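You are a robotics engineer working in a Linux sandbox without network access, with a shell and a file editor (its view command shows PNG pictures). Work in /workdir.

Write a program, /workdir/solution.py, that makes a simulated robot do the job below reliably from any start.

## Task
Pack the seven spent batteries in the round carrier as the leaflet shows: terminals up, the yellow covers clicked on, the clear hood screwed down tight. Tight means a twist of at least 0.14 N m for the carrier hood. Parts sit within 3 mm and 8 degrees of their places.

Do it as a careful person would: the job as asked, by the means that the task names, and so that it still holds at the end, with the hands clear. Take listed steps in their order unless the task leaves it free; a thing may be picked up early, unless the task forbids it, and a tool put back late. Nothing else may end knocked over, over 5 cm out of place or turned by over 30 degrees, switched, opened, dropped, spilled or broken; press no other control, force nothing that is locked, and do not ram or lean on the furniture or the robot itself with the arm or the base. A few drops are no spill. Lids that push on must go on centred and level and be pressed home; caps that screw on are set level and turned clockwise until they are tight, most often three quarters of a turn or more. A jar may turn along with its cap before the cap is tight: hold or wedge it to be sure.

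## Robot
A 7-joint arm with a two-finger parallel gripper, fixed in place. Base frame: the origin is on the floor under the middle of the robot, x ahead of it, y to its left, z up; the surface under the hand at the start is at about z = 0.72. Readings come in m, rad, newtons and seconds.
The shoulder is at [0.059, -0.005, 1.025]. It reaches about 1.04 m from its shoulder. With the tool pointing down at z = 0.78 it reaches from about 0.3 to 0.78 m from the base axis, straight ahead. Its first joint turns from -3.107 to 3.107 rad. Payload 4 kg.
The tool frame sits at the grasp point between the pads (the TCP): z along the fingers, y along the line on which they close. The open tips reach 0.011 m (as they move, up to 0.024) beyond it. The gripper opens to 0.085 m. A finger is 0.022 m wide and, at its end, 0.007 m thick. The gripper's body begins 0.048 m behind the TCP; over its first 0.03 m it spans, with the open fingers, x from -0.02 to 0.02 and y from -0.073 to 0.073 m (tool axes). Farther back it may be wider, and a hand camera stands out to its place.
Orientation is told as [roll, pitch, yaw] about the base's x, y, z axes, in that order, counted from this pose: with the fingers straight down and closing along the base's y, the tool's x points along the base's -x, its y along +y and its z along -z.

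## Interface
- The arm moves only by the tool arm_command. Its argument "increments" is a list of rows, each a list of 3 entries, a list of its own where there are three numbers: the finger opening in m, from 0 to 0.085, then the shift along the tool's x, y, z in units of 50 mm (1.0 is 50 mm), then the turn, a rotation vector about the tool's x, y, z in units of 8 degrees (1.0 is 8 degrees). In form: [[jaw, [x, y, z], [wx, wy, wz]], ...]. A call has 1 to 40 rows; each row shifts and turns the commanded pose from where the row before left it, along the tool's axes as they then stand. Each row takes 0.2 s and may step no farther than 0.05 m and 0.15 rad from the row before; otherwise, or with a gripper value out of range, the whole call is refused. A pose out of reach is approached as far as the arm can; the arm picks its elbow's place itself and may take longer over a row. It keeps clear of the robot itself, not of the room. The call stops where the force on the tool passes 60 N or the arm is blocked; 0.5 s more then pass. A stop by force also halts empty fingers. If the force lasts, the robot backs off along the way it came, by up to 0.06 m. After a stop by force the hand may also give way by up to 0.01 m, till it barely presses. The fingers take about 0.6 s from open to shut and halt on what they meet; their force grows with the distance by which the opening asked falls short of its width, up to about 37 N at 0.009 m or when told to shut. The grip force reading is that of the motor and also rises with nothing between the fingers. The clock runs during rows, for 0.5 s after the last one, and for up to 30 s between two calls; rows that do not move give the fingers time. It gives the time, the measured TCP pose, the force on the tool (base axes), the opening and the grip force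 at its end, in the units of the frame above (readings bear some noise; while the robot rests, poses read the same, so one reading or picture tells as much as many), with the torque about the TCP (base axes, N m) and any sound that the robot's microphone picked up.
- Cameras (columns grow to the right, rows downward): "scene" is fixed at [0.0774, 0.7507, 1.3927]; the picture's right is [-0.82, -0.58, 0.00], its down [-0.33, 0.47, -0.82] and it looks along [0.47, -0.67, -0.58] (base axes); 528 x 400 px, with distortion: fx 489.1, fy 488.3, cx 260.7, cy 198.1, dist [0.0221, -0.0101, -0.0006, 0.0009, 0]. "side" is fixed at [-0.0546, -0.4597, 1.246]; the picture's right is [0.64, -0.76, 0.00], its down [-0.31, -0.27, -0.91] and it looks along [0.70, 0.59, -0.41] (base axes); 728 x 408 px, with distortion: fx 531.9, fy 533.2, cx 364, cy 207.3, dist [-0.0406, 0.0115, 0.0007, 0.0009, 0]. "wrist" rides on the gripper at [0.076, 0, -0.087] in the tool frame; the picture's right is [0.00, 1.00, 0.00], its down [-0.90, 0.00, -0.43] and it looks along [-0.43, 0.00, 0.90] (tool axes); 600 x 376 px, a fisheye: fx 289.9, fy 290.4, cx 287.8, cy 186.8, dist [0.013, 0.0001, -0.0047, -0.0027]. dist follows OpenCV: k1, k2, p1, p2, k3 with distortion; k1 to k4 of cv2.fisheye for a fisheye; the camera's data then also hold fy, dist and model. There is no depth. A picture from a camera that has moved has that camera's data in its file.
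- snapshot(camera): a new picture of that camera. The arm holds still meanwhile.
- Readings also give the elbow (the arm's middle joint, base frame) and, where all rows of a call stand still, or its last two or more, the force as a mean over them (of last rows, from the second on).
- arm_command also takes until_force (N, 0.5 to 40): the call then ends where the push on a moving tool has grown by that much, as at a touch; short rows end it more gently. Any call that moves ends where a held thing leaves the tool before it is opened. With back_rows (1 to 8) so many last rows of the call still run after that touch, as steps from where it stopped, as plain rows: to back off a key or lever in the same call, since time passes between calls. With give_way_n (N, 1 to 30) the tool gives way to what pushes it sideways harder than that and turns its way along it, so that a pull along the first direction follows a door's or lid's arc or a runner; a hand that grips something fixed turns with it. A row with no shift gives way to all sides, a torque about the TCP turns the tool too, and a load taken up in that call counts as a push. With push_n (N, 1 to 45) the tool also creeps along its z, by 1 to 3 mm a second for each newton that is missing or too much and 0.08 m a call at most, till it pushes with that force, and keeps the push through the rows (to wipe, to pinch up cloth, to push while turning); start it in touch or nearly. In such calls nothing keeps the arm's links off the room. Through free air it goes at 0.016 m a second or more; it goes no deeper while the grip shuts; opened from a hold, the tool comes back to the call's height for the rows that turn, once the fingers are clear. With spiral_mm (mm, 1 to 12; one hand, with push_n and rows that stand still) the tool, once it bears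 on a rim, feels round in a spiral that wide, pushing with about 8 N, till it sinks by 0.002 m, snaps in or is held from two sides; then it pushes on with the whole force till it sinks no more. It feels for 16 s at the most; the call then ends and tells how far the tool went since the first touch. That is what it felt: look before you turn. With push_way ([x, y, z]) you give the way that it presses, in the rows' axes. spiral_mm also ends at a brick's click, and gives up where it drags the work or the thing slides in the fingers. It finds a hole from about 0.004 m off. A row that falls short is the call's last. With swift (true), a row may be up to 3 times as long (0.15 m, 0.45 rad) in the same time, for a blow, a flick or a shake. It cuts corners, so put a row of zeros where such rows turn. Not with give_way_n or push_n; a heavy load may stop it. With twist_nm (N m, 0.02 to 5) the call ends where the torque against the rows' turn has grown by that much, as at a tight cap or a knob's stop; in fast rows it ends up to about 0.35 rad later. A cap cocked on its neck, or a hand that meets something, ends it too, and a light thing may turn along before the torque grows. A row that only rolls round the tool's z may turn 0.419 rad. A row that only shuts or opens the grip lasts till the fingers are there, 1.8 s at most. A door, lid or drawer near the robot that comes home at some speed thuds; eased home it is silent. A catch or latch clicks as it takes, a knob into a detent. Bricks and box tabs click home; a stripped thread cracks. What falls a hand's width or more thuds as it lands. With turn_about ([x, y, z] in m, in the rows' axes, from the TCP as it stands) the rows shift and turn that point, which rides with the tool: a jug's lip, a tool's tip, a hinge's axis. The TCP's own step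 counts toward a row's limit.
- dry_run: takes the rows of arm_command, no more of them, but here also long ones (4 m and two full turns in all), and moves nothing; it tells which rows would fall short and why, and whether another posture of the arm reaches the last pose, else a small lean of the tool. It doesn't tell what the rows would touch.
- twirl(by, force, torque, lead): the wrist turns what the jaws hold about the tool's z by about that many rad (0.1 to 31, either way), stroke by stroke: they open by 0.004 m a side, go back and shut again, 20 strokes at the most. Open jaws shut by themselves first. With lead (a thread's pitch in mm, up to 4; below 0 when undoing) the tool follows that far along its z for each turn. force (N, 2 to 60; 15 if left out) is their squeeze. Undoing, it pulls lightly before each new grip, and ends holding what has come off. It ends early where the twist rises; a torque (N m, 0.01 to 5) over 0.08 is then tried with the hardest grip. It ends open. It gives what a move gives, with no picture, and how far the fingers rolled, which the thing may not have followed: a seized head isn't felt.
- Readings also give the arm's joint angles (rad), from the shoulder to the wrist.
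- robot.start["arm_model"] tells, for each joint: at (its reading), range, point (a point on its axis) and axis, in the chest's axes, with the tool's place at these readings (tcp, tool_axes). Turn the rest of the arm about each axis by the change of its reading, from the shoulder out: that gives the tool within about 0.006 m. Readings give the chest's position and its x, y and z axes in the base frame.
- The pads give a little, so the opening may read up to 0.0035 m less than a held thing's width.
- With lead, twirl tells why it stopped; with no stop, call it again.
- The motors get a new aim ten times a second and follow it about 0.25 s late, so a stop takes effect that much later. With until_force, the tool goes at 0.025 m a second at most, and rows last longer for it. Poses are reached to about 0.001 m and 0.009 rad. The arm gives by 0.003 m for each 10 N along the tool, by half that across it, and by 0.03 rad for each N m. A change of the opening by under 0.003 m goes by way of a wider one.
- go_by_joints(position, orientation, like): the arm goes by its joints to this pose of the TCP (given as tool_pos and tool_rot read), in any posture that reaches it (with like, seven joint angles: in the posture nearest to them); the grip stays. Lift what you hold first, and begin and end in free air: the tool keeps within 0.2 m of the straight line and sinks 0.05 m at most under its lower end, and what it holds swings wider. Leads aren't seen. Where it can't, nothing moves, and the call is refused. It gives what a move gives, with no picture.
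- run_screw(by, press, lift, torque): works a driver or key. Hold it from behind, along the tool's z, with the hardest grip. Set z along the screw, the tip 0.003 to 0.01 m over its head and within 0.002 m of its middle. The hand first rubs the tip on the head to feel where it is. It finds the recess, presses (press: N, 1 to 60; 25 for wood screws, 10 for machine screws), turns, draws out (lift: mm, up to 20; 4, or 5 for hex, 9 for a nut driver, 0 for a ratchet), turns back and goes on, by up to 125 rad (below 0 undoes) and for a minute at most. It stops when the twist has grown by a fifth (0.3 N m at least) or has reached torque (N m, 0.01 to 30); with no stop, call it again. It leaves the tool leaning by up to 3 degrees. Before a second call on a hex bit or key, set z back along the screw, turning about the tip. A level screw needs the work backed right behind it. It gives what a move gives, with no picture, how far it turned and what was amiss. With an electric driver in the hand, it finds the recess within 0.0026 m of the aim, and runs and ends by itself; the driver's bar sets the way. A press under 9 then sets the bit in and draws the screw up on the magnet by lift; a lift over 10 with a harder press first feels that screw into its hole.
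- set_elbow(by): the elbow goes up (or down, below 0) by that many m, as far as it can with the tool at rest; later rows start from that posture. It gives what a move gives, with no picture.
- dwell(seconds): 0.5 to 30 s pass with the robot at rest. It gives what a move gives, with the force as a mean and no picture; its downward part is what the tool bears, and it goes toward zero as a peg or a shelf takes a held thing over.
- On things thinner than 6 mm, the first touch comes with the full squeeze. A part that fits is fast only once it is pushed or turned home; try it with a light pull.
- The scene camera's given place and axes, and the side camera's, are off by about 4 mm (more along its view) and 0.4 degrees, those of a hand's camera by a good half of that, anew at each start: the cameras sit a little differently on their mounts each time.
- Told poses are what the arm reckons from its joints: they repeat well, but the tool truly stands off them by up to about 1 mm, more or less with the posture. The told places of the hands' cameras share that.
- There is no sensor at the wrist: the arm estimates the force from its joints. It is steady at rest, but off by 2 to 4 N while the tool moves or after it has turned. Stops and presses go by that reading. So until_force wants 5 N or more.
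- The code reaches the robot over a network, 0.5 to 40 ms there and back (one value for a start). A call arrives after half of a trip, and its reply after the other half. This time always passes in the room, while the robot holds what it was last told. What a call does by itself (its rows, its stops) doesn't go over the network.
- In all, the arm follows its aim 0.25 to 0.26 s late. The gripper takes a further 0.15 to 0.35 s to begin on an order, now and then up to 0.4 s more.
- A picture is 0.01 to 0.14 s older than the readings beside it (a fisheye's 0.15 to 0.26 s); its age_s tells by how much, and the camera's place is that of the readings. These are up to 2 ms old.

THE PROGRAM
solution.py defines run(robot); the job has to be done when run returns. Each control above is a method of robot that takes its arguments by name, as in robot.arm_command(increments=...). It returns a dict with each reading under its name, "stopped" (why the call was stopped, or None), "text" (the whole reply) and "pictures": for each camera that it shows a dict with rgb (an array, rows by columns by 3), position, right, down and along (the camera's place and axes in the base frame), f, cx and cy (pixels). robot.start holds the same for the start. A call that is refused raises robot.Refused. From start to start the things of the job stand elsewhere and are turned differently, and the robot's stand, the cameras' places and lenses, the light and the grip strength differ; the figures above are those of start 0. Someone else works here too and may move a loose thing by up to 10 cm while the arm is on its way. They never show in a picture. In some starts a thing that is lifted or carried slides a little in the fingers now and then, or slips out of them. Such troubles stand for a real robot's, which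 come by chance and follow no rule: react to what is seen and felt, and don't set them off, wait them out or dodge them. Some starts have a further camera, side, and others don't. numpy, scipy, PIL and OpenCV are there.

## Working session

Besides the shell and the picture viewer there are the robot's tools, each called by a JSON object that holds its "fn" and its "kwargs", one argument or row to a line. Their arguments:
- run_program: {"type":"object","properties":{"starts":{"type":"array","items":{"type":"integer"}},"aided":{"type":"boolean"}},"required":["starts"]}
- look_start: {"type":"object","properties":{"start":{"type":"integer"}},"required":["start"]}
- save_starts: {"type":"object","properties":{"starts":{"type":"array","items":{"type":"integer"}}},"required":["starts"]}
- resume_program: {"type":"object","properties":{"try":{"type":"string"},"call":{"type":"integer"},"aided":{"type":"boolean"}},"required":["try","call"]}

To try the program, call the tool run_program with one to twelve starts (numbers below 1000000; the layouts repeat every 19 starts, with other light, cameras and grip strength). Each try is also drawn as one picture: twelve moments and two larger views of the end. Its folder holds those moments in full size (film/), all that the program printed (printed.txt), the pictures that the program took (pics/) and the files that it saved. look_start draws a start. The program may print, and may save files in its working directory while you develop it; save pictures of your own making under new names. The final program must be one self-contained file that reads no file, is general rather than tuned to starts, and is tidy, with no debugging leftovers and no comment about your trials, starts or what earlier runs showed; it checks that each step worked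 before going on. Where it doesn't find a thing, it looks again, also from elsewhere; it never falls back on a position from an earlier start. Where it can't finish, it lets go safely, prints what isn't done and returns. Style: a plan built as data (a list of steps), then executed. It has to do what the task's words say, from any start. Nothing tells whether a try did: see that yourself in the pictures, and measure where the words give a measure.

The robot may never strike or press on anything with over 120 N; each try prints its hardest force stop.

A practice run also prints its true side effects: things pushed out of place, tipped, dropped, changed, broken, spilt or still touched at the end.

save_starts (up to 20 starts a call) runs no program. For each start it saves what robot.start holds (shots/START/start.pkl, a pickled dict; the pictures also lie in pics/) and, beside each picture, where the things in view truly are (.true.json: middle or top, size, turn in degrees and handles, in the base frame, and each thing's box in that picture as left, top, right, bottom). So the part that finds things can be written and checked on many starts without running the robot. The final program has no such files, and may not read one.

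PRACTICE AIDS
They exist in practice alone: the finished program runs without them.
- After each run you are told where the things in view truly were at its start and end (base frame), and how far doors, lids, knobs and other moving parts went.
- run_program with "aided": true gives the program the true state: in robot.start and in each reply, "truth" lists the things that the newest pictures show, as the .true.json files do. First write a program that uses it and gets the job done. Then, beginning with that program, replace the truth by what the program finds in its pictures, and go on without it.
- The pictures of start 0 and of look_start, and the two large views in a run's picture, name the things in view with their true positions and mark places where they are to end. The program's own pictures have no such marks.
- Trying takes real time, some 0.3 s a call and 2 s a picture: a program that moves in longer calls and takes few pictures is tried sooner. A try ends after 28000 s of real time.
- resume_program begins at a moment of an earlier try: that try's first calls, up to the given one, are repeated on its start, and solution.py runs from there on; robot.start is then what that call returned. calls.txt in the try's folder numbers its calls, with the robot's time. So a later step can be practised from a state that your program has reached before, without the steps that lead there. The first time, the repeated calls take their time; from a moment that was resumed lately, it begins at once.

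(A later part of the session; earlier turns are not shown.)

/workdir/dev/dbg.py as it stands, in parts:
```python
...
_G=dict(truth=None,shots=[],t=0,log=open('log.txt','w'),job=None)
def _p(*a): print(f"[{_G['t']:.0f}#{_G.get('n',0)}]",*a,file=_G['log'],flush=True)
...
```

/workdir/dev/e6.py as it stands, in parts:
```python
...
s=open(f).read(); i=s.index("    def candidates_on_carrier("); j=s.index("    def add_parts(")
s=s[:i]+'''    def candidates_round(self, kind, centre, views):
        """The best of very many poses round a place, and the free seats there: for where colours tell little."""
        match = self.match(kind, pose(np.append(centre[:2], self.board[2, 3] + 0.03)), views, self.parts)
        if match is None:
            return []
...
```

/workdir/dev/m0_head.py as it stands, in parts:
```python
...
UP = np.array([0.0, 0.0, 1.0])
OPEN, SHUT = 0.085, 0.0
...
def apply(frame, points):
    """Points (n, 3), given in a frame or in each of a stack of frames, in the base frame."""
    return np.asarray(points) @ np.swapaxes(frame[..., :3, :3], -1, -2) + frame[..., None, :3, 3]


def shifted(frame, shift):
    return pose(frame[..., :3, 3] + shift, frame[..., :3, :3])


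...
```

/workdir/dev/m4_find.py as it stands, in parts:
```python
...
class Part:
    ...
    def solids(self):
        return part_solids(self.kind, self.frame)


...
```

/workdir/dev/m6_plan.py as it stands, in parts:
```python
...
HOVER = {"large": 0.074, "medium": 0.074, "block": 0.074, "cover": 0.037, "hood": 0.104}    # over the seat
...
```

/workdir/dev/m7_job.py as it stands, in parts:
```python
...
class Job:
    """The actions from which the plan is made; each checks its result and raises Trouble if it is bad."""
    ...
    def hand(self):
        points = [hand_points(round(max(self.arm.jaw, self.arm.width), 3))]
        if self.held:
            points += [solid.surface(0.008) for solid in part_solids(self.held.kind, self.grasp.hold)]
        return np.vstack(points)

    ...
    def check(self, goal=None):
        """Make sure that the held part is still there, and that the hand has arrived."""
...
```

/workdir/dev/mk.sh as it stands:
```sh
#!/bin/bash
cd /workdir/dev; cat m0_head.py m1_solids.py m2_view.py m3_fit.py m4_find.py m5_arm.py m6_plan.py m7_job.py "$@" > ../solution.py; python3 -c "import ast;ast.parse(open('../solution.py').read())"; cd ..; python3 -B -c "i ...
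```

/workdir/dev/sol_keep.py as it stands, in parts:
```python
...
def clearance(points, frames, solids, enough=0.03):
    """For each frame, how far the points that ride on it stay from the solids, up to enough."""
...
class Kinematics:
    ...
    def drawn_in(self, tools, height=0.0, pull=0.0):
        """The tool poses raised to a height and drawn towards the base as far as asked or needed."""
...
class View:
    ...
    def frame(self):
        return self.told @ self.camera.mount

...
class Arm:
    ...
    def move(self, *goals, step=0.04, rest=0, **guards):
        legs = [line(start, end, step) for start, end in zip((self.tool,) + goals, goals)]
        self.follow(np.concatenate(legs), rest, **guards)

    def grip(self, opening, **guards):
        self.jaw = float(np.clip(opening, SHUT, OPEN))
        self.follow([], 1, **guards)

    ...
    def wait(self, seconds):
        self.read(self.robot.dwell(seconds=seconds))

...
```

```bash
cd /workdir/dev; sed -n 14,26p ../runs/020_start112/log.txt | cut -c1-170; grep -A3 -B4 "lowered short=\(17\|10\|6\)" ../runs/020_start11[25]/log.txt -h | cut -c1-170
cat > stress3.py <<'E'

# practice only: let go of parts over the gap before the leaflet, to exercise the recovery
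_R=np.random.default_rng(); _G['when']={int(_R.choice([0,1,2,3])),int(_R.choice([4,5,6])),int(_R.choice([7,8,9]))}
_offer=Job.offer
def _dropping(s,target,height):
    v=_offer(s,target,height)
    k=s.held.kind; n=len([p for p in s.scene.parts if p.place])
    if height==HOVER[k] and n in _G['when']:
        _G['when'].remove(n)
        want=apply(s.scene.board,[(_R.uniform(.098,.118),_R.uniform(-.07,.07),0)])[0]
        d=(want-s.held.frame[:3,3])*[1,1,0]; lift=.01 if k!='cover' else 0
        goal=s.arm.kinematics.drawn_in(shifted(s.arm.tool,d+lift*UP)[None])[0]
        for sh in np.linspace(1,.5,11):
            g=shifted(s.arm.tool,(goal-s.arm.tool)[:3,3]*[sh,sh,1])
            if clearance(s.hand(),g,s.solids())>.002: break
        s.arm.move(shifted(s.arm.tool,lift*UP),g,rest=1)
        _p('DROP',k,sh); s.arm.grip(s.arm.width+.008); s.arm.wait(.6); s.arm.move(shifted(s.arm.tool,.02*UP)); s.arm.grip(SHUT); s.check()
    return v
Job.offer=_dropping
_old_plan=make_plan
make_plan=lambda job:_old_plan(job)[:-3]
E
./mk.sh dbg.py stress3.py
```

```text
[30#20]     block [0.645 0.008 0.753] q=0.70 tilt 0 
[30#20] PACK large 0
[61#22]  sharpen pic10 large True [ 0.571 -0.2    0.751] moved (-0.7 -0.4 0.0) q=0.77 tilt 0 
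[70#27] TROUBLE the fingers did not close on the large
[72#28] PACK large 0
[72#28] SEARCH {'large': 1} [[0.571, -0.2, 0.751]]
[88#36] find 3 views; missing {}
[88#36]     large [ 0.541 -0.282  0.751] q=0.88 tilt 0 
[102#38]  sharpen pic14 large True [ 0.541 -0.281  0.751] moved (0.2 0.8 0.0) q=0.80 tilt 0 
[109#42]  picked d0 cost 0.0 w=0.0328 tooltilt 0
[116#46]   hold pic15 (-0.5 0.8 0.1) pitch -0.7 q=0.77 
[116#46]   carrier pic15 True moved (-0.4 -0.2 -0.0) q=0.67 shown=0.56 
[123#50]      arm_  z=0.7941 F=[0.8, -0.1, 0.7] Tz=-0.15 w=0.0328 ff=26.7 stopped in row 11: the force on the tool changed
[262#138]  picked d0 cost 0.0 w=0.0177 tooltilt 0
[265#140]   hold pic32 (-0.2 0.5 0.0) pitch -1.5 q=0.80 
[265#140]   carrier pic32 True moved (0.2 -0.8 0.0) q=0.77 shown=0.41 
[272#144]      arm_  z=0.8053 F=[-0.4, 1.8, 0.4] Tz=-0.08 w=0.0177 ff=26.9 stopped in row 5: the force on the tool changed 
[272#144]   lowered short=17.1 lateral (0.3 0.2)
[275#145]      arm_ {'push_n': 15, 'spiral_mm': 4} z=0.7882 F=[-1.0, 1.4, 0.5] Tz=-0.09 w=0.0177 ff=26.8 the tool went since the first touch: [0.0004, -0.0003, -0.0172] s
[276#146]      arm_ {'push_n': 15} z=0.788 F=[-5.8, 0.1, 14.2] Tz=-0.06 w=0.0177 ff=27.1 
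[280#149]   carrier pic33 True moved (0.3 -0.1 0.4) q=0.75 shown=0.33 
--
[340#183]  picked d0 cost 0.0 w=0.0225 tooltilt 0
[345#185]   hold pic38 (0.3 0.7 0.4) pitch 5.9 q=0.85 
[345#185]   carrier pic38 True moved (0.4 -1.9 -0.3) q=0.67 shown=0.25 
[350#189]      arm_  z=0.8137 F=[1.0, -1.4, 1.0] Tz=0.01 w=0.0225 ff=37.7 stopped in row 5: the force on the tool changed 
[350#189]   lowered short=10.9 lateral (0.9 1.2)
[354#190]      arm_ {'push_n': 18, 'spiral_mm': 4} z=0.8046 F=[-0.8, 0.4, 2.1] Tz=-0.06 w=0.0225 ff=37.7 the tool went since the first touch: [0.0011, 0.0019, 0.0004] hea
[356#191]      arm_ {'push_n': 18} z=0.8046 F=[-6.2, -0.7, 20.0] Tz=0.05 w=0.0225 ff=38.1 
[360#194]   carrier pic39 True moved (-0.8 -0.1 -0.5) q=0.67 shown=0.25 
--
[402#220]  picked d0 cost 1.3 w=0.0227 tooltilt 22
[408#224]   hold pic44 (-1.5 0.5 -0.3) pitch -3.8 q=0.75 
[408#224]   carrier pic44 True moved (-0.0 0.1 -0.3) q=0.69 shown=0.22 
[414#228]      arm_  z=0.8113 F=[1.3, 0.1, 1.0] Tz=-0.06 w=0.0227 ff=37.5 stopped in row 7: the force on the tool changed 
[414#228]   lowered short=6.0 lateral (0.8 -0.2)
[416#229]      arm_ {'push_n': 18, 'spiral_mm': 4} z=0.8031 F=[1.4, 2.0, 2.3] Tz=-0.01 w=0.0225 ff=38.0 the tool went since the first touch: [-0.0009, -0.0009, -0.0012] h
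[418#230]      arm_ {'push_n': 18} z=0.8025 F=[-4.3, 1.4, 17.7] Tz=-0.04 w=0.0225 ff=37.5 
[421#233]   carrier pic45 True moved (0.2 -0.3 0.0) q=0.70 shown=0.19 
```

{"fn": "run_program", "kwargs": {
  "starts": [113,110,100,101,103,106,109,111],
  "aided": true
}}

```text
start 113: the program ran to its end; ended at 834 s after 429 calls; force stops 0; side effects: none; picture: runs/021_start113/film.png
truly, at the start (base frame, m): large battery middle [0.667, -0.217, 0.76], turned -51.0 degrees; block battery middle [0.565, -0.315, 0.744], turned 18.0 degrees; medium battery middle [0.524, -0.262, 0.733], turned 179.0 degrees; block battery middle [0.495, -0.302, 0.744], turned 44.0 degrees; large battery middle [0.66, -0.151, 0.76], turned -171.0 degrees; block battery middle [0.559, -0.046, 0.753], turned -114.0 degrees; medium battery middle [0.589, -0.091, 0.754], turned 79.0 degrees; terminal cover middle [0.74, -0.207, 0.728], turned 161.0 degrees; terminal cover middle [0.468, -0.188, 0.733], turned -178.0 degrees; terminal cover middle [0.605, -0.182, 0.737], turned 46.0 degrees; carrier hood middle [0.577, 0.357, 0.779], turned 94.0 degrees; battery carrier middle [0.585, 0.08, 0.779], turned -90.0 degrees; battery board middle [0.585, 0.08, 0.724], turned -90.0 degrees
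truly, at the end (base frame, m): large battery middle [0.535, 0.055, 0.77], turned 19.0 degrees; block battery middle [0.573, 0.025, 0.763], turned -103.0 degrees; medium battery middle [0.621, 0.036, 0.764], turned 132.0 degrees; block battery middle [0.534, 0.105, 0.763], turned 154.0 degrees; large battery middle [0.643, 0.08, 0.77], turned -65.0 degrees; block battery middle [0.622, 0.125, 0.763], turned -129.0 degrees; medium battery middle [0.573, 0.136, 0.764], turned 167.0 degrees; terminal cover middle [0.573, 0.025, 0.784], turned 77.0 degrees; terminal cover middle [0.534, 0.105, 0.784], turned -26.0 degrees; terminal cover middle [0.622, 0.125, 0.784], turned 51.0 degrees; carrier hood middle [0.577, 0.357, 0.779], turned 94.0 degrees; battery carrier middle [0.586, 0.08, 0.779], turned -90.0 degrees; battery board middle [0.585, 0.08, 0.724], turned -90.0 degrees; leaflet middle [0.802, 0.08, 0.853], turned -90.0 degrees; green-marked carton middle [0.933, 0.21, 0.821], turned -94.0 degrees; green-marked carton top front flap middle [0.933, 0.21, 0.956], turned to -1.0 degrees (shut 90.0, open 0.0)
truly, parts that move: red carton top front flap turns from 90 (shut) to 0 (open) degrees: -52.8 at the start, -52.8 to -52.8 on the way, -52.8 at the end; green-marked carton top front flap turns from 90 (shut) to 0 (open) degrees: -1 at the start, -1 to -1 on the way, -1 at the end; foil-lined carton top front flap turns from 90 (shut) to 0 (open) degrees: -35.1 at the start, -35.1 to -35.1 on the way, -35.1 at the end; plain carton top front flap turns from 90 (shut) to 0 (open) degrees: 2 at the start, 2 to 2 on the way, 2 at the end; small carton top front flap turns from 90 (shut) to 0 (open) degrees: 48.2 at the start, 48.2 to 48.2 on the way, 48.2 at the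 end; plain carton tape length turns from 0 (shut) to 165 (open) degrees: -90 at the start, -90 to -90 on the way, -90 at the end; small carton tape length turns from 0 (shut) to 165 (open) degrees: -90 at the start, -90 to -90 on the way, -90 at the end; green-marked carton tape length turns from 0 (shut) to 165 (open) degrees: -90 at the start, -90 to -90 on the way, -90 at the end
Could not put a medium battery into socket 7 this time: the medium slipped out of the fingers.
Could not put a medium battery into socket 7 this time: the medium is no longer where it was seen.
Could not put a block battery into socket 4 this time: the block slipped out of the fingers.
Could not put a block battery into socket 6 this time: the block slipped out of the fingers.
Could not put a block battery into socket 6 this time: the block is no longer where it was seen.
Could not click a cover onto the battery in socket 2 this time: the cover slipped out of the fingers.
Could not click a cover onto the battery in socket 4 this time: the cover slipped out of the fingers.
The carrier is packed and its hood is tight.

start 110: the program ran to its end; ended at 871 s after 425 calls; force stops 0; side effects: none; picture: runs/021_start110/film.png
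truly, at the start (base frame, m): large battery middle [0.743, -0.213, 0.76], turned -75.0 degrees; block battery middle [0.563, -0.291, 0.744], turned 24.0 degrees; medium battery middle [0.564, -0.187, 0.745], turned -177.0 degrees; block battery middle [0.866, -0.218, 0.744], turned -104.0 degrees; large battery middle [0.68, -0.182, 0.76], turned -21.0 degrees; block battery middle [0.709, -0.367, 0.744], turned -119.0 degrees; medium battery middle [0.616, -0.297, 0.745], turned -43.0 degrees; terminal cover middle [0.671, -0.093, 0.737], turned -91.0 degrees; terminal cover middle [0.715, -0.114, 0.737], turned -163.0 degrees; terminal cover middle [0.605, -0.094, 0.737], turned -123.0 degrees; carrier hood middle [0.633, 0.309, 0.777], turned 154.0 degrees
truly, at the end (base frame, m): large battery middle [0.635, 0.005, 0.77], turned -21.0 degrees; block battery middle [0.673, -0.025, 0.763], turned -103.0 degrees; medium battery middle [0.673, 0.085, 0.764], turned -85.0 degrees; block battery middle [0.635, 0.055, 0.763], turned -26.0 degrees; large battery middle [0.742, 0.03, 0.77], turned 135.0 degrees; block battery middle [0.722, 0.075, 0.763], turned -129.0 degrees; medium battery middle [0.721, -0.015, 0.764], turned 63.0 degrees; terminal cover middle [0.635, 0.055, 0.784], turned -26.0 degrees; terminal cover middle [0.722, 0.075, 0.784], turned -129.0 degrees; terminal cover middle [0.673, -0.025, 0.784], turned 77.0 degrees; carrier hood middle [0.633, 0.309, 0.777], turned 154.0 degrees; battery carrier middle [0.686, 0.03, 0.779], turned -90.0 degrees; battery board middle [0.685, 0.03, 0.724], turned -90.0 degrees; leaflet middle [0.901, 0.03, 0.853], turned -90.0 degrees; green-marked carton middle [1.033, 0.16, 0.821], turned -94.0 degrees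; foil-lined carton middle [1.054, -0.006, 0.801], turned -93.0 degrees
truly, parts that move: red carton top front flap turns from 90 (shut) to 0 (open) degrees: -52.8 at the start, -52.8 to -52.8 on the way, -52.8 at the end; green-marked carton top front flap turns from 90 (shut) to 0 (open) degrees: -1 at the start, -1 to -1 on the way, -1 at the end; plain carton top front flap turns from 90 (shut) to 0 (open) degrees: 2 at the start, 2 to 2 on the way, 2 at the end; small carton top front flap turns from 90 (shut) to 0 (open) degrees: 48.2 at the start, 48.2 to 48.2 on the way, 48.2 at the end; small carton tape length turns from 0 (shut) to 165 (open) degrees: -90 at the start, -90 to -90 on the way, -90 at the end; plain carton tape length turns from 0 (shut) to 165 (open) degrees: -90 at the start, -90 to -90 on the way, -90 at the end; green-marked carton tape length turns from 0 (shut) to 165 (open) degrees: -90 at the start, -90 to -90 on the way, -90 at the end; small carton far side panel turns from 0 (shut) to 88 (open) degrees: 0 at the start, 0 to 0 on the way, 0 at the end
Could not put a large battery into socket 1 this time: the large slipped out of the fingers.
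Could not put a large battery into socket 1 this time: the large slipped out of the fingers.
Could not put a large battery into socket 1 this time: something has been moved.
Could not put a block battery into socket 2 this time: the block slipped out of the fingers.
Could not put a block battery into socket 4 this time: the block is no longer where it was seen.
Could not put a block battery into socket 6 this time: the block slipped out of the fingers.
Could not click a cover onto the battery in socket 2 this time: the cover slipped out of the fingers.
The carrier is packed and its hood is tight.

start 100: the program ran to its end; ended at 1011 s after 449 calls; force stops 0; side effects: none; picture: runs/021_start100/film.png
truly, at the start (base frame, m): large battery middle [0.597, -0.08, 0.76], turned 77.0 degrees; block battery middle [0.455, -0.085, 0.744], turned 85.0 degrees; medium battery middle [0.513, -0.016, 0.754], turned 147.0 degrees; block battery middle [0.505, -0.237, 0.744], turned -95.0 degrees; large battery middle [0.574, 0.009, 0.76], turned -87.0 degrees; block battery middle [0.635, -0.016, 0.753], turned -157.0 degrees; medium battery middle [0.625, -0.267, 0.745], turned -167.0 degrees; terminal cover middle [0.561, -0.228, 0.728], turned 118.0 degrees; terminal cover middle [0.616, -0.208, 0.728], turned 122.0 degrees; terminal cover middle [0.684, -0.153, 0.737], turned 28.0 degrees; carrier hood middle [0.56, 0.407, 0.779], turned 140.0 degrees
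truly, at the end (base frame, m): large battery middle [0.643, 0.13, 0.77], turned 138.0 degrees; block battery middle [0.573, 0.075, 0.763], turned 77.0 degrees; medium battery middle [0.573, 0.186, 0.764], turned -141.0 degrees; block battery middle [0.622, 0.175, 0.763], turned 51.0 degrees; large battery middle [0.535, 0.105, 0.77], turned -108.0 degrees; block battery middle [0.534, 0.155, 0.763], turned 154.0 degrees; medium battery middle [0.621, 0.086, 0.764], turned -83.0 degrees; terminal cover middle [0.534, 0.155, 0.784], turned 154.0 degrees; terminal cover middle [0.622, 0.175, 0.784], turned 51.0 degrees; terminal cover middle [0.573, 0.075, 0.784], turned -102.0 degrees; carrier hood middle [0.56, 0.407, 0.779], turned 140.0 degrees; battery carrier middle [0.586, 0.13, 0.779], turned -90.0 degrees; battery board middle [0.585, 0.13, 0.724], turned -90.0 degrees; leaflet middle [0.811, 0.112, 0.853], turned -92.0 degrees; green-marked carton middle [0.933, 0.26, 0.821], turned -94.0 degrees; green-marked carton top front flap middle [0.933, 0.26, 0.956], turned to -1.0 degrees (shut 90.0, open 0.0)
truly, parts that move: red carton top front flap turns from 90 (shut) to 0 (open) degrees: -52.8 at the start, -52.8 to -52.8 on the way, -52.8 at the end; green-marked carton top front flap turns from 90 (shut) to 0 (open) degrees: -1 at the start, -1 to -1 on the way, -1 at the end; plain carton top front flap turns from 90 (shut) to 0 (open) degrees: 2 at the start, 2 to 2 on the way, 2 at the end; small carton top front flap turns from 90 (shut) to 0 (open) degrees: 48.2 at the start, 48.2 to 48.2 on the way, 48.2 at the end; small carton tape length turns from 0 (shut) to 165 (open) degrees: -90 at the start, -90 to -90 on the way, -90 at the end; plain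 carton tape length turns from 0 (shut) to 165 (open) degrees: -90 at the start, -90 to -90 on the way, -90 at the end; green-marked carton tape length turns from 0 (shut) to 165 (open) degrees: -90 at the start, -90 to -90 on the way, -90 at the end; small carton top left flap turns from 90 (shut) to 0 (open) degrees: -12 at the start, -12 to -12 on the way, -12 at the end
Could not put a large battery into socket 5 this time: the large slipped out of the fingers.
Could not put a block battery into socket 2 this time: the block slipped out of the fingers.
Could not put a block battery into socket 6 this time: the hand cannot get at the block.
Could not put a block battery into socket 6 this time: the hand cannot get at the block.
Could not click a cover onto the battery in socket 2 this time: the cover slipped out of the fingers.
Could not click a cover onto the battery in socket 6 this time: the hand cannot get at the cover.
Could not click a cover onto the battery in socket 6 this time: the cover is no longer where it was seen.
The carrier is packed and its hood is tight.

start 101: the program ran to its end; ended at 768 s after 396 calls; force stops 0; side effects: none; picture: runs/021_start101/film.png
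truly, at the start (base frame, m): large battery middle [0.702, -0.268, 0.736], turned 180.0 degrees; block battery middle [0.509, -0.21, 0.744], turned 156.0 degrees; medium battery middle [0.564, -0.247, 0.745], turned 41.0 degrees; block battery middle [0.789, -0.227, 0.744], turned -113.0 degrees; large battery middle [0.669, -0.162, 0.76], turned 60.0 degrees; block battery middle [0.532, -0.042, 0.753], turned -123.0 degrees; medium battery middle [0.589, -0.318, 0.745], turned 138.0 degrees; terminal cover middle [0.667, -0.324, 0.728], turned 141.0 degrees; terminal cover middle [0.622, -0.231, 0.735], turned 26.0 degrees; terminal cover middle [0.649, -0.105, 0.737], turned 101.0 degrees; carrier hood middle [0.61, 0.299, 0.779], turned -169.0 degrees; battery carrier middle [0.635, 0.08, 0.779], turned -90.0 degrees; battery board middle [0.635, 0.08, 0.724], turned -90.0 degrees
truly, at the end (base frame, m): large battery middle [0.59, 0.053, 0.77], turned -83.0 degrees; block battery middle [0.63, 0.022, 0.763], turned -103.0 degrees; medium battery middle [0.629, 0.133, 0.764], turned 99.0 degrees; block battery middle [0.59, 0.103, 0.763], turned -25.0 degrees; large battery middle [0.698, 0.078, 0.77], turned 166.0 degrees; block battery middle [0.678, 0.123, 0.763], turned -128.0 degrees; medium battery middle [0.678, 0.033, 0.764], turned 162.0 degrees; terminal cover middle [0.59, 0.103, 0.784], turned 155.0 degrees; terminal cover middle [0.63, 0.022, 0.784], turned 78.0 degrees; terminal cover middle [0.678, 0.123, 0.784], turned 52.0 degrees; carrier hood middle [0.615, 0.296, 0.779], turned -169.0 degrees; battery carrier middle [0.642, 0.078, 0.779], turned -90.0 degrees; battery board middle [0.641, 0.078, 0.724], turned -90.0 degrees; leaflet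 middle [0.855, 0.08, 0.853], turned -89.0 degrees; green-marked carton middle [0.983, 0.21, 0.821], turned -94.0 degrees; foil-lined carton middle [1.004, 0.044, 0.801], turned -93.0 degrees
truly, parts that move: red carton top front flap turns from 90 (shut) to 0 (open) degrees: -52.8 at the start, -52.8 to -52.8 on the way, -52.8 at the end; green-marked carton top front flap turns from 90 (shut) to 0 (open) degrees: -1 at the start, -1 to -1 on the way, -1 at the end; plain carton top front flap turns from 90 (shut) to 0 (open) degrees: 2 at the start, 2 to 2 on the way, 2 at the end; small carton top front flap turns from 90 (shut) to 0 (open) degrees: 48.2 at the start, 48.2 to 48.2 on the way, 48.2 at the end; small carton tape length turns from 0 (shut) to 165 (open) degrees: -90 at the start, -90 to -90 on the way, -90 at the end; plain carton tape length turns from 0 (shut) to 165 (open) degrees: -90 at the start, -90 to -90 on the way, -90 at the end; small carton top left flap turns from 90 (shut) to 0 (open) degrees: -12 at the start, -12 to -12 on the way, -12 at the end; small carton far side panel turns from 0 (shut) to 88 (open) degrees: 0 at the start, 0 to 0 on the way, 0 at the end
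Could not put a large battery into socket 1 this time: the large slipped out of the fingers.
Could not put a block battery into socket 4 this time: the block slipped out of the fingers.
Could not click a cover onto the battery in socket 6 this time: the fingers did not close on the cover.
Could not click a cover onto the battery in socket 6 this time: the cover slipped out of the fingers.
The carrier is packed and its hood is tight.

start 103: the program ran to its end; ended at 806 s after 422 calls; force stops 0; side effects: none; picture: runs/021_start103/film.png
truly, at the start (base frame, m): large battery middle [0.697, 0.235, 0.751], turned 140.0 degrees; block battery middle [0.659, 0.186, 0.744], turned 16.0 degrees; medium battery middle [0.468, 0.042, 0.754], turned -136.0 degrees; block battery middle [0.414, 0.028, 0.744], turned -61.0 degrees; large battery middle [0.571, 0.141, 0.76], turned -145.0 degrees; block battery middle [0.54, 0.179, 0.753], turned -82.0 degrees; medium battery middle [0.581, -0.003, 0.733], turned -134.0 degrees; terminal cover middle [0.18, 0.308, 0.737], turned 47.0 degrees; terminal cover middle [0.484, 0.151, 0.737], turned 94.0 degrees; terminal cover middle [0.542, 0.081, 0.737], turned -95.0 degrees; carrier hood middle [0.142, 0.469, 0.779], turned 63.0 degrees; battery carrier middle [0.357, 0.258, 0.779], turned -45.0 degrees; battery board middle [0.357, 0.258, 0.724], turned -45.0 degrees
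truly, at the end (base frame, m): large battery middle [0.439, 0.24, 0.77], turned -114.0 degrees; block battery middle [0.4, 0.271, 0.763], turned -154.0 degrees; medium battery middle [0.508, 0.297, 0.764], turned 45.0 degrees; block battery middle [0.487, 0.252, 0.763], turned -51.0 degrees; large battery middle [0.487, 0.341, 0.77], turned -33.0 degrees; block battery middle [0.439, 0.352, 0.763], turned -77.0 degrees; medium battery middle [0.4, 0.321, 0.764], turned -44.0 degrees; terminal cover middle [0.248, 0.325, 0.737], turned 51.0 degrees; terminal cover middle [0.563, 0.189, 0.737], turned 98.0 degrees; terminal cover middle [0.441, 0.088, 0.728], turned -30.0 degrees; carrier hood middle [0.2, 0.482, 0.779], turned 67.0 degrees; battery carrier middle [0.451, 0.296, 0.779], turned -38.0 degrees; battery board middle [0.429, 0.287, 0.724], turned -41.0 degrees; leaflet middle [0.556, 0.445, 0.853], turned -41.0 degrees; plain carton top front flap middle [0.773, 0.392, 0.944], turned to 2.1 degrees (shut 90.0, open 0.0)
truly, parts that move: red carton top front flap turns from 90 (shut) to 0 (open) degrees: -52.8 at the start, -52.8 to -52.8 on the way, -52.8 at the end; green-marked carton top front flap turns from 90 (shut) to 0 (open) degrees: -1 at the start, -1 to -0.8 on the way, -0.8 at the end; plain carton top front flap turns from 90 (shut) to 0 (open) degrees: 2 at the start, 2 to 2.1 on the way, 2.1 at the end; small carton top front flap turns from 90 (shut) to 0 (open) degrees: 48.2 at the start, 48.2 to 48.2 on the way, 48.2 at the end; plain carton tape length turns from 0 (shut) to 165 (open) degrees: -90 at the start, -90 to -65.4 on the way, -65.5 at the end; small carton top left flap turns from 90 (shut) to 0 (open) degrees: -12 at the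 start, -12 to -12 on the way, -12 at the end; small carton far side panel turns from 0 (shut) to 88 (open) degrees: 0 at the start, 0 to 0 on the way, 0 at the end; plain carton side panel turns from 0 (shut) to 88 (open) degrees: -0 at the start, -0 to -0 on the way, -0 at the end
Could not put a medium battery into socket 3 this time: the medium slipped out of the fingers.
Could not put a medium battery into socket 3 this time: the medium slipped out of the fingers.
Could not put a block battery into socket 4 this time: the block slipped out of the fingers.
Could not put a block battery into socket 4 this time: the block is no longer where it was seen.
Could not click a cover onto the battery in socket 2 this time: the hand cannot get the cover to its seat.
Could not click a cover onto the battery in socket 2 this time: the hand cannot get the cover to its seat.
Could not click a cover onto the battery in socket 2 this time: the hand cannot get the cover to its seat.
Could not click a cover onto the battery in socket 2 this time: the hand cannot get the cover to its seat.
Could not click a cover onto the battery in socket 2 this time: the hand cannot get the cover to its seat.
Could not click a cover onto the battery in socket 2 this time: the hand cannot get the cover to its seat.
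Could not click a cover onto the battery in socket 2 this time: the hand cannot get the cover to its seat.
Could not click a cover onto the battery in socket 2 this time: the hand cannot get the cover to its seat.
Not done: click a cover onto the battery in socket 2; click a cover onto the battery in socket 4; click a cover onto the battery in socket 6; check the packed carrier.

start 106: the program ran to its end; ended at 1130 s after 502 calls; force stops 0; side effects: tall box tape was pushed out of place; picture: runs/021_start106/film.png
truly, at the start (base frame, m): large battery middle [0.588, -0.164, 0.76], turned -142.0 degrees; block battery middle [0.552, -0.031, 0.753], turned 93.0 degrees; medium battery middle [0.529, -0.25, 0.745], turned -69.0 degrees; block battery middle [0.405, -0.114, 0.744], turned -5.0 degrees; large battery middle [0.76, -0.13, 0.751], turned -15.0 degrees; block battery middle [0.485, -0.092, 0.753], turned 98.0 degrees; medium battery middle [0.411, -0.174, 0.745], turned 35.0 degrees; terminal cover middle [0.458, 0.0, 0.737], turned -19.0 degrees; terminal cover middle [0.658, -0.23, 0.728], turned -154.0 degrees; terminal cover middle [0.487, -0.194, 0.731], turned 172.0 degrees; carrier hood middle [0.512, 0.432, 0.779], turned -140.0 degrees; battery carrier middle [0.535, 0.13, 0.779], turned -90.0 degrees; battery board middle [0.535, 0.13, 0.724], turned -90.0 degrees; leaflet middle [0.75, 0.13, 0.853], turned -90.0 degrees; plain carton top front flap middle [0.9, -0.064, 0.944], turned to 2.0 degrees (shut 90.0, open 0.0); green-marked carton top front flap middle [0.883, 0.26, 0.956], turned to -1.0 degrees (shut 90.0, open 0.0)
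truly, at the end (base frame, m): large battery middle [0.69, 0.056, 0.77], turned -26.0 degrees; block battery middle [0.652, -0.024, 0.763], turned -77.0 degrees; medium battery middle [0.691, 0.007, 0.764], turned 11.0 degrees; block battery middle [0.582, 0.032, 0.763], turned 0.0 degrees; large battery middle [0.604, -0.013, 0.77], turned 146.0 degrees; block battery middle [0.652, 0.087, 0.763], turned -103.0 degrees; medium battery middle [0.604, 0.077, 0.764], turned 133.0 degrees; terminal cover middle [0.643, 0.05, 0.747], turned -46.0 degrees; terminal cover middle [0.652, 0.087, 0.784], turned -103.0 degrees; terminal cover middle [0.446, 0.055, 0.736], turned 60.0 degrees; carrier hood middle [0.549, 0.397, 0.777], turned -137.0 degrees; battery board middle [0.604, 0.081, 0.724], turned -85.0 degrees; battery carrier middle [0.639, 0.032, 0.779], turned -64.0 degrees; leaflet middle [0.812, 0.11, 0.853], turned -83.0 degrees
truly, parts that move: plain carton top front flap turns from 90 (shut) to 0 (open) degrees: 2 at the start, 2 to 3.4 on the way, 3.4 at the end; green-marked carton top front flap turns from 90 (shut) to 0 (open) degrees: -1 at the start, -1 to -0.8 on the way, -0.8 at the end; red carton top front flap turns from 90 (shut) to 0 (open) degrees: -52.8 at the start, -52.8 to -52.8 on the way, -52.8 at the end; small carton top front flap turns from 90 (shut) to 0 (open) degrees: 48.2 at the start, 48.2 to 48.2 on the way, 48.2 at the end; small carton tape length turns from 0 (shut) to 165 (open) degrees: -90 at the start, -90 to -90 on the way, -90 at the end; plain carton tape length turns from 0 (shut) to 165 (open) degrees: -90 at the start, -90 to -0.1 on the way, -0.1 at the end; small carton top left flap turns from 90 (shut) to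 0 (open) degrees: -12 at the start, -12 to -12 on the way, -12 at the end; small carton far side panel turns from 0 (shut) to 88 (open) degrees: 0 at the start, 0 to 0 on the way, 0 at the end
Could not put a large battery into socket 5 this time: the large slipped out of the fingers.
Could not put a large battery into socket 5 this time: the large slipped out of the fingers.
Could not put a block battery into socket 2 this time: the block slipped out of the fingers.
Could not put a block battery into socket 6 this time: the block is no longer where it was seen.
Could not click a cover onto the battery in socket 4 this time: the cover slipped out of the fingers.
Could not click a cover onto the battery in socket 4 this time: the cover is no longer where it was seen.
Could not click a cover onto the battery in socket 4 this time: the cover does not go into its seat.
Could not click a cover onto the battery in socket 4 this time: the cover is no longer where it was seen.
Could not click a cover onto the battery in socket 4 this time: the cover is no longer where it was seen.
Could not click a cover onto the battery in socket 4 this time: the fingers did not close on the cover.
Could not click a cover onto the battery in socket 4 this time: the fingers did not close on the cover.
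Could not click a cover onto the battery in socket 4 this time: the fingers did not close on the cover.
Not done: click a cover onto the battery in socket 4; click a cover onto the battery in socket 6; check the packed carrier.

start 109: the program ran to its end; ended at 1596 s after 500 calls; force stops 0; side effects: tall box tape was pushed out of place; picture: runs/021_start109/film.png
truly, at the start (base frame, m): large battery middle [0.684, -0.073, 0.76], turned 175.0 degrees; block battery middle [0.624, -0.065, 0.753], turned -111.0 degrees; medium battery middle [0.698, -0.178, 0.745], turned -158.0 degrees; block battery middle [0.778, -0.044, 0.733], turned 171.0 degrees; large battery middle [0.677, -0.014, 0.76], turned 100.0 degrees; block battery middle [0.556, 0.039, 0.753], turned 53.0 degrees; medium battery middle [0.644, -0.184, 0.745], turned 37.0 degrees; terminal cover middle [0.632, 0.105, 0.737], turned -129.0 degrees; terminal cover middle [0.568, -0.036, 0.737], turned -40.0 degrees; terminal cover middle [0.626, 0.035, 0.737], turned -15.0 degrees; carrier hood middle [0.585, 0.471, 0.779], turned -137.0 degrees
truly, at the end (base frame, m): large battery middle [0.684, 0.139, 0.77], turned 179.0 degrees; block battery middle [0.76, 0.22, 0.763], turned -120.0 degrees; medium battery middle [0.71, 0.223, 0.764], turned -154.0 degrees; block battery middle [0.575, 0.19, 0.733], turned 54.0 degrees; large battery middle [0.787, 0.179, 0.77], turned -126.0 degrees; block battery middle [0.575, 0.189, 0.771], turned -150.0 degrees; medium battery middle [0.772, 0.132, 0.764], turned 85.0 degrees; terminal cover middle [0.713, 0.064, 0.737], turned -125.0 degrees; terminal cover middle [0.661, -0.082, 0.737], turned -36.0 degrees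; terminal cover middle [0.713, -0.006, 0.737], turned -10.0 degrees; carrier hood middle [0.641, 0.426, 0.779], turned -133.0 degrees; battery board middle [0.706, 0.189, 0.724], turned -86.0 degrees; battery carrier middle [0.73, 0.171, 0.779], turned -82.0 degrees; leaflet middle [0.909, 0.214, 0.853], turned -85.0 degrees
truly, parts that move: red carton top front flap turns from 90 (shut) to 0 (open) degrees: -52.8 at the start, -52.8 to -52.8 on the way, -52.8 at the end; green-marked carton top front flap turns from 90 (shut) to 0 (open) degrees: -1 at the start, -1 to -1 on the way, -1 at the end; plain carton top front flap turns from 90 (shut) to 0 (open) degrees: 2 at the start, 2 to 2.1 on the way, 2.1 at the end; small carton top front flap turns from 90 (shut) to 0 (open) degrees: 48.2 at the start, 48.2 to 48.2 on the way, 48.2 at the end; small carton tape length turns from 0 (shut) to 165 (open) degrees: -90 at the start, -90 to -90 on the way, -90 at the end; plain carton tape length turns from 0 (shut) to 165 (open) degrees: -90 at the start, -90 to -51.9 on the way, -51.9 at the end; green-marked carton tape length turns from 0 (shut) to 165 (open) degrees: -90 at the start, -91 to -90 on the way, -91 at the end; small carton top left flap turns from 90 (shut) to 0 (open) degrees: -12 at the start, -12 to -12 on the way, -12 at the end
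Could not put a large battery into socket 1 this time: the large slipped out of the fingers.
Could not put a large battery into socket 1 this time: the large slipped out of the fingers.
Could not put a large battery into socket 5 this time: the large slipped out of the fingers.
Could not put a large battery into socket 5 this time: the large slipped out of the fingers.
Could not put a block battery into socket 4 this time: the block slipped out of the fingers.
Could not put a block battery into socket 4 this time: the block is no longer where it was seen.
Could not put a block battery into socket 4 this time: the block is no longer where it was seen.
Could not put a block battery into socket 4 this time: the block is no longer where it was seen.
Could not put a block battery into socket 4 this time: the fingers did not close on the block.
Could not put a block battery into socket 4 this time: the hand cannot get at the block.
Could not put a block battery into socket 4 this time: the hand cannot get at the block.
Could not put a block battery into socket 4 this time: the block is no longer where it was seen.
Not done: put a block battery into socket 4; put a block battery into socket 6; click a cover onto the battery in socket 2; click a cover onto the battery in socket 4; click a cover onto the battery in socket 6; check the packed carrier.

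start 111: the program ran to its end; ended at 990 s after 494 calls; force stops 0; side effects: none; picture: runs/021_start111/film.png
truly, at the start (base frame, m): large battery middle [0.457, 0.202, 0.751], turned 170.0 degrees; block battery middle [0.533, -0.206, 0.729], turned -167.0 degrees; medium battery middle [0.768, -0.176, 0.745], turned 28.0 degrees; block battery middle [0.46, -0.004, 0.744], turned 88.0 degrees; large battery middle [0.611, -0.256, 0.751], turned -119.0 degrees; block battery middle [0.649, 0.011, 0.753], turned 44.0 degrees; medium battery middle [0.587, -0.005, 0.754], turned -90.0 degrees; terminal cover middle [0.767, -0.122, 0.728], turned 62.0 degrees; terminal cover middle [0.582, -0.139, 0.737], turned -179.0 degrees; terminal cover middle [0.538, -0.249, 0.728], turned 174.0 degrees; carrier hood middle [0.562, 0.388, 0.779], turned -91.0 degrees; battery carrier middle [0.585, 0.13, 0.779], turned -90.0 degrees; battery board middle [0.585, 0.13, 0.724], turned -90.0 degrees
truly, at the end (base frame, m): large battery middle [0.642, 0.13, 0.77], turned -176.0 degrees; block battery middle [0.534, 0.155, 0.763], turned -26.0 degrees; medium battery middle [0.621, 0.086, 0.764], turned 76.0 degrees; block battery middle [0.573, 0.074, 0.763], turned -103.0 degrees; large battery middle [0.534, 0.105, 0.77], turned -124.0 degrees; block battery middle [0.621, 0.175, 0.763], turned 51.0 degrees; medium battery middle [0.573, 0.185, 0.764], turned -35.0 degrees; terminal cover middle [0.573, 0.074, 0.784], turned 77.0 degrees; terminal cover middle [0.534, 0.155, 0.784], turned 154.0 degrees; terminal cover middle [0.621, 0.175, 0.784], turned -129.0 degrees; carrier hood middle [0.562, 0.388, 0.779], turned -91.0 degrees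; battery carrier middle [0.585, 0.13, 0.779], turned -90.0 degrees; battery board middle [0.585, 0.13, 0.724], turned -90.0 degrees; leaflet middle [0.804, 0.129, 0.853], turned -90.0 degrees; foil-lined carton top front flap middle [0.934, 0.095, 0.905], turned to -35.1 degrees (shut 90.0, open 0.0); foil-lined carton middle [0.954, 0.094, 0.801], turned -93.0 degrees
truly, parts that move: red carton top front flap turns from 90 (shut) to 0 (open) degrees: -52.8 at the start, -52.8 to -52.8 on the way, -52.8 at the end; green-marked carton top front flap turns from 90 (shut) to 0 (open) degrees: -1 at the start, -1 to -1 on the way, -1 at the end; foil-lined carton top front flap turns from 90 (shut) to 0 (open) degrees: -35.1 at the start, -35.1 to -35.1 on the way, -35.1 at the end; plain carton top front flap turns from 90 (shut) to 0 (open) degrees: 2 at the start, 2 to 2 on the way, 2 at the end; small carton top front flap turns from 90 (shut) to 0 (open) degrees: 48.2 at the start, 48.2 to 48.2 on the way, 48.2 at the end; small carton tape length turns from 0 (shut) to 165 (open) degrees: -90 at the start, -90 to -90 on the way, -90 at the end; small carton top left flap turns from 90 (shut) to 0 (open) degrees: -12 at the start, -12 to -12 on the way, -12 at the end; small carton far side panel turns from 0 (shut) to 88 (open) degrees: 0 at the start, 0 to 0 on the way, 0 at the end
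Could not put a large battery into socket 1 this time: the large slipped out of the fingers.
Could not put a large battery into socket 5 this time: something has been moved.
Could not put a large battery into socket 5 this time: something has been moved.
Could not put a large battery into socket 5 this time: something has been moved.
Could not put a block battery into socket 2 this time: something has been moved.
Could not put a block battery into socket 4 this time: the block slipped out of the fingers.
Could not click a cover onto the battery in socket 6 this time: the cover slipped out of the fingers.
Could not click a cover onto the battery in socket 6 this time: the cover is no longer where it was seen.
The carrier is packed and its hood is tight.
```

```bash
cd /workdir/dev; for s in 103 106 109; do echo == $s; grep -n -B14 -A3 -m1 "carrier pic.* False\|find_carrier True.*" <(tail -n +3 ../runs/021_start$s/log.txt) | cut -c1-190; done
```

```text
== 103
97-[377#185]   carrier pic38 True moved (0.2 -0.4 -0.2) q=0.70 shown=0.36 err(0.1 -0.4 -0.2) tilt 0/0 dyaw 0
98-[384#189]      arm_  z=0.7876 F=[0.1, 0.1, 0.7] Tz=0.0 w=0.0177 ff=30.5 stopped in row 11: the force on the tool changed
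99-[384#189]   lowered short=-0.1 lateral (-0.3 -0.1)
100-[386#190]      arm_ {'push_n': 15} z=0.7873 F=[-2.4, -1.5, 13.8] Tz=0.0 w=0.0177 ff=31.4 
101-[389#193]   carrier pic39 True moved (-0.3 -0.1 -0.1) q=0.68 shown=0.27 err(-0.2 -0.5 -0.3) tilt 0/0 dyaw -0
102-[389#193]   seated pic[39] block True q=0.59 err(-0.3 0.2 -0.1) tilt 0/0 dyaw -1
103-[389#193] PACK block 3
104-[396#197]  sharpen pic40 block True [0.413 0.027 0.744] moved (-0.7 -0.5 0.0) q=0.69 tilt 0 err(-1.0 -0.6 -0.0) tilt 0/0 dyaw 1
105-[404#201]  picked d0 cost 0.2 w=0.0177 tooltilt 0
106-[408#203]   hold pic41 (2.0 -0.4 0.2) pitch -0.5 q=0.75 err(-1.6 -0.5 2.1) tilt 1/1 dyaw -0
107-[410#204] DROP block 1.0
108-[414#208] TROUBLE the block slipped out of the fingers
109-[417#209] PACK block 3
110-[417#209] SEARCH {'block': 1} [[0.376, 0.273, 0.853], [0.45, 0.308, 0.868]]
111:[431#217]   carrier pic42 False moved (0.0 0.0 0.0) q=0.06 shown=0.49 err(-94.2 -38.5 -0.3) tilt 0/0 dyaw -7
112-[444#224] find_carrier True [0.451 0.296 0.729] 51 0.68
113-[444#224]  gone pic43 [('cover', array([0.18 , 0.308, 0.737]))]
114-[444#224]   carrier pic43 True moved (-0.1 -0.7 -0.0) q=0.74 shown=0.49 err(0.1 -0.3 0.3) tilt 0/0 dyaw -1
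== 106
151-[629#297]      arm_  z=0.8037 F=[1.3, -1.3, 0.1] Tz=0.18 w=0.0223 ff=23.7 heard: snap stopped in row 9: the force on the tool changed 
152-[629#297]   lowered short=-0.1 lateral (0.2 0.1)
153-[630#298]      arm_ {'push_n': 18} z=0.8035 F=[-2.1, -2.8, 18.1] Tz=0.16 w=0.0223 ff=24.2 
154-[634#301]   carrier pic59 True moved (-0.2 0.3 -0.0) q=0.69 shown=0.22 err(-0.2 0.7 0.8) tilt 0/0 dyaw 0
155-[634#301]   seated pic[59] cover True q=0.89 err(-1.6 1.2 0.6) tilt 0/0 dyaw -1
156-[634#301] PACK cover 3
157-[643#305]  sharpen pic60 cover True [0.458 0.001 0.738] moved (0.5 0.2 0.0) q=0.87 tilt 0 err(0.3 0.7 1.1) tilt 0/0 dyaw 1
158-[643#305]   carrier pic60 True moved (0.3 1.5 -0.1) q=0.66 shown=0.29 err(0.2 2.1 0.7) tilt 0/0 dyaw 2
159-[650#309]  picked d0 cost 0.0 w=0.0223 tooltilt 0
160-[652#311]   hold pic61 (0.0 -0.6 -0.0) pitch 1.5 q=0.85 err(0.2 0.4 1.0) tilt 2/0 dyaw -0
161-[654#312] DROP cover 1.0
162-[658#316] TROUBLE the cover slipped out of the fingers
163-[661#317] PACK cover 3
164-[661#317] SEARCH {'cover': 1} [[0.567, 0.109, 0.831], [0.65, 0.063, 0.841]]
165:[679#326]   carrier pic62 False moved (0.0 0.0 0.0) q=0.03 shown=0.29 err(-103.8 100.1 0.7) tilt 0/0 dyaw -24
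166-[692#333] find_carrier True [0.64  0.032 0.73 ] 27 0.57
167-[692#333] find 3 views; missing {}
168-[692#333]     cover [0.643 0.052 0.749] q=0.74 tilt 0 err(-0.1 2.1 2.4) tilt 0/180 dyaw 0
== 109
104-[451#207]      arm_  z=0.7884 F=[-1.8, -0.5, 3.2] Tz=0.07 w=0.0175 ff=43.9 stopped in row 10: the force on the tool changed
105-[451#207]   lowered short=-0.2 lateral (-0.8 -0.1)
106-[452#208]      arm_ {'push_n': 15} z=0.7882 F=[-6.0, -2.9, 13.3] Tz=0.09 w=0.0175 ff=43.9 
107-[456#211]   carrier pic45 True moved (-0.4 -0.1 -0.2) q=0.68 shown=0.26 err(-1.3 -1.8 0.1) tilt 0/0 dyaw -0
108-[456#211]   seated pic[45] block True q=0.55 err(-1.7 -1.3 0.4) tilt 0/0 dyaw 0
109-[456#211] PACK block 3
110-[459#213]  sharpen pic46 block True [0.556 0.039 0.753] moved (-0.0 0.2 0.0) q=0.74 tilt 0 err(-0.3 -0.5 0.5) tilt 0/0 dyaw -0
111-[466#217]  picked d0 cost 0.0 w=0.0175 tooltilt 0
112-[472#220]   hold pic47 (-0.5 -0.1 -0.0) pitch -0.6 q=0.78 err(0.9 -0.7 0.3) tilt 1/1 dyaw -0
113-[475#221] DROP block 1.0
114-[479#225] TROUBLE the block slipped out of the fingers
115-[482#226] PACK block 3
116-[482#226] SEARCH {'block': 1} [[0.66, 0.218, 0.852], [0.736, 0.182, 0.866]]
117-[498#234]  gone pic48 [('cover', array([0.632, 0.104, 0.738]))]
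118:[498#234]   carrier pic48 False moved (0.0 0.0 0.0) q=0.08 shown=0.46 err(-95.3 58.2 0.1) tilt 0/0 dyaw -8
119-[513#242] find_carrier True [0.731 0.17  0.73 ] 8 0.68
120-[513#242]   carrier pic49 True moved (-0.0 -0.2 -0.5) q=0.69 shown=0.48 err(0.6 -1.2 0.5) tilt 0/0 dyaw 0
121-[513#242]   carrier pic50 True moved (0.1 0.6 -0.2) q=0.68 shown=0.49 err(0.7 -0.7 0.3) tilt 0/0 dyaw 0
```

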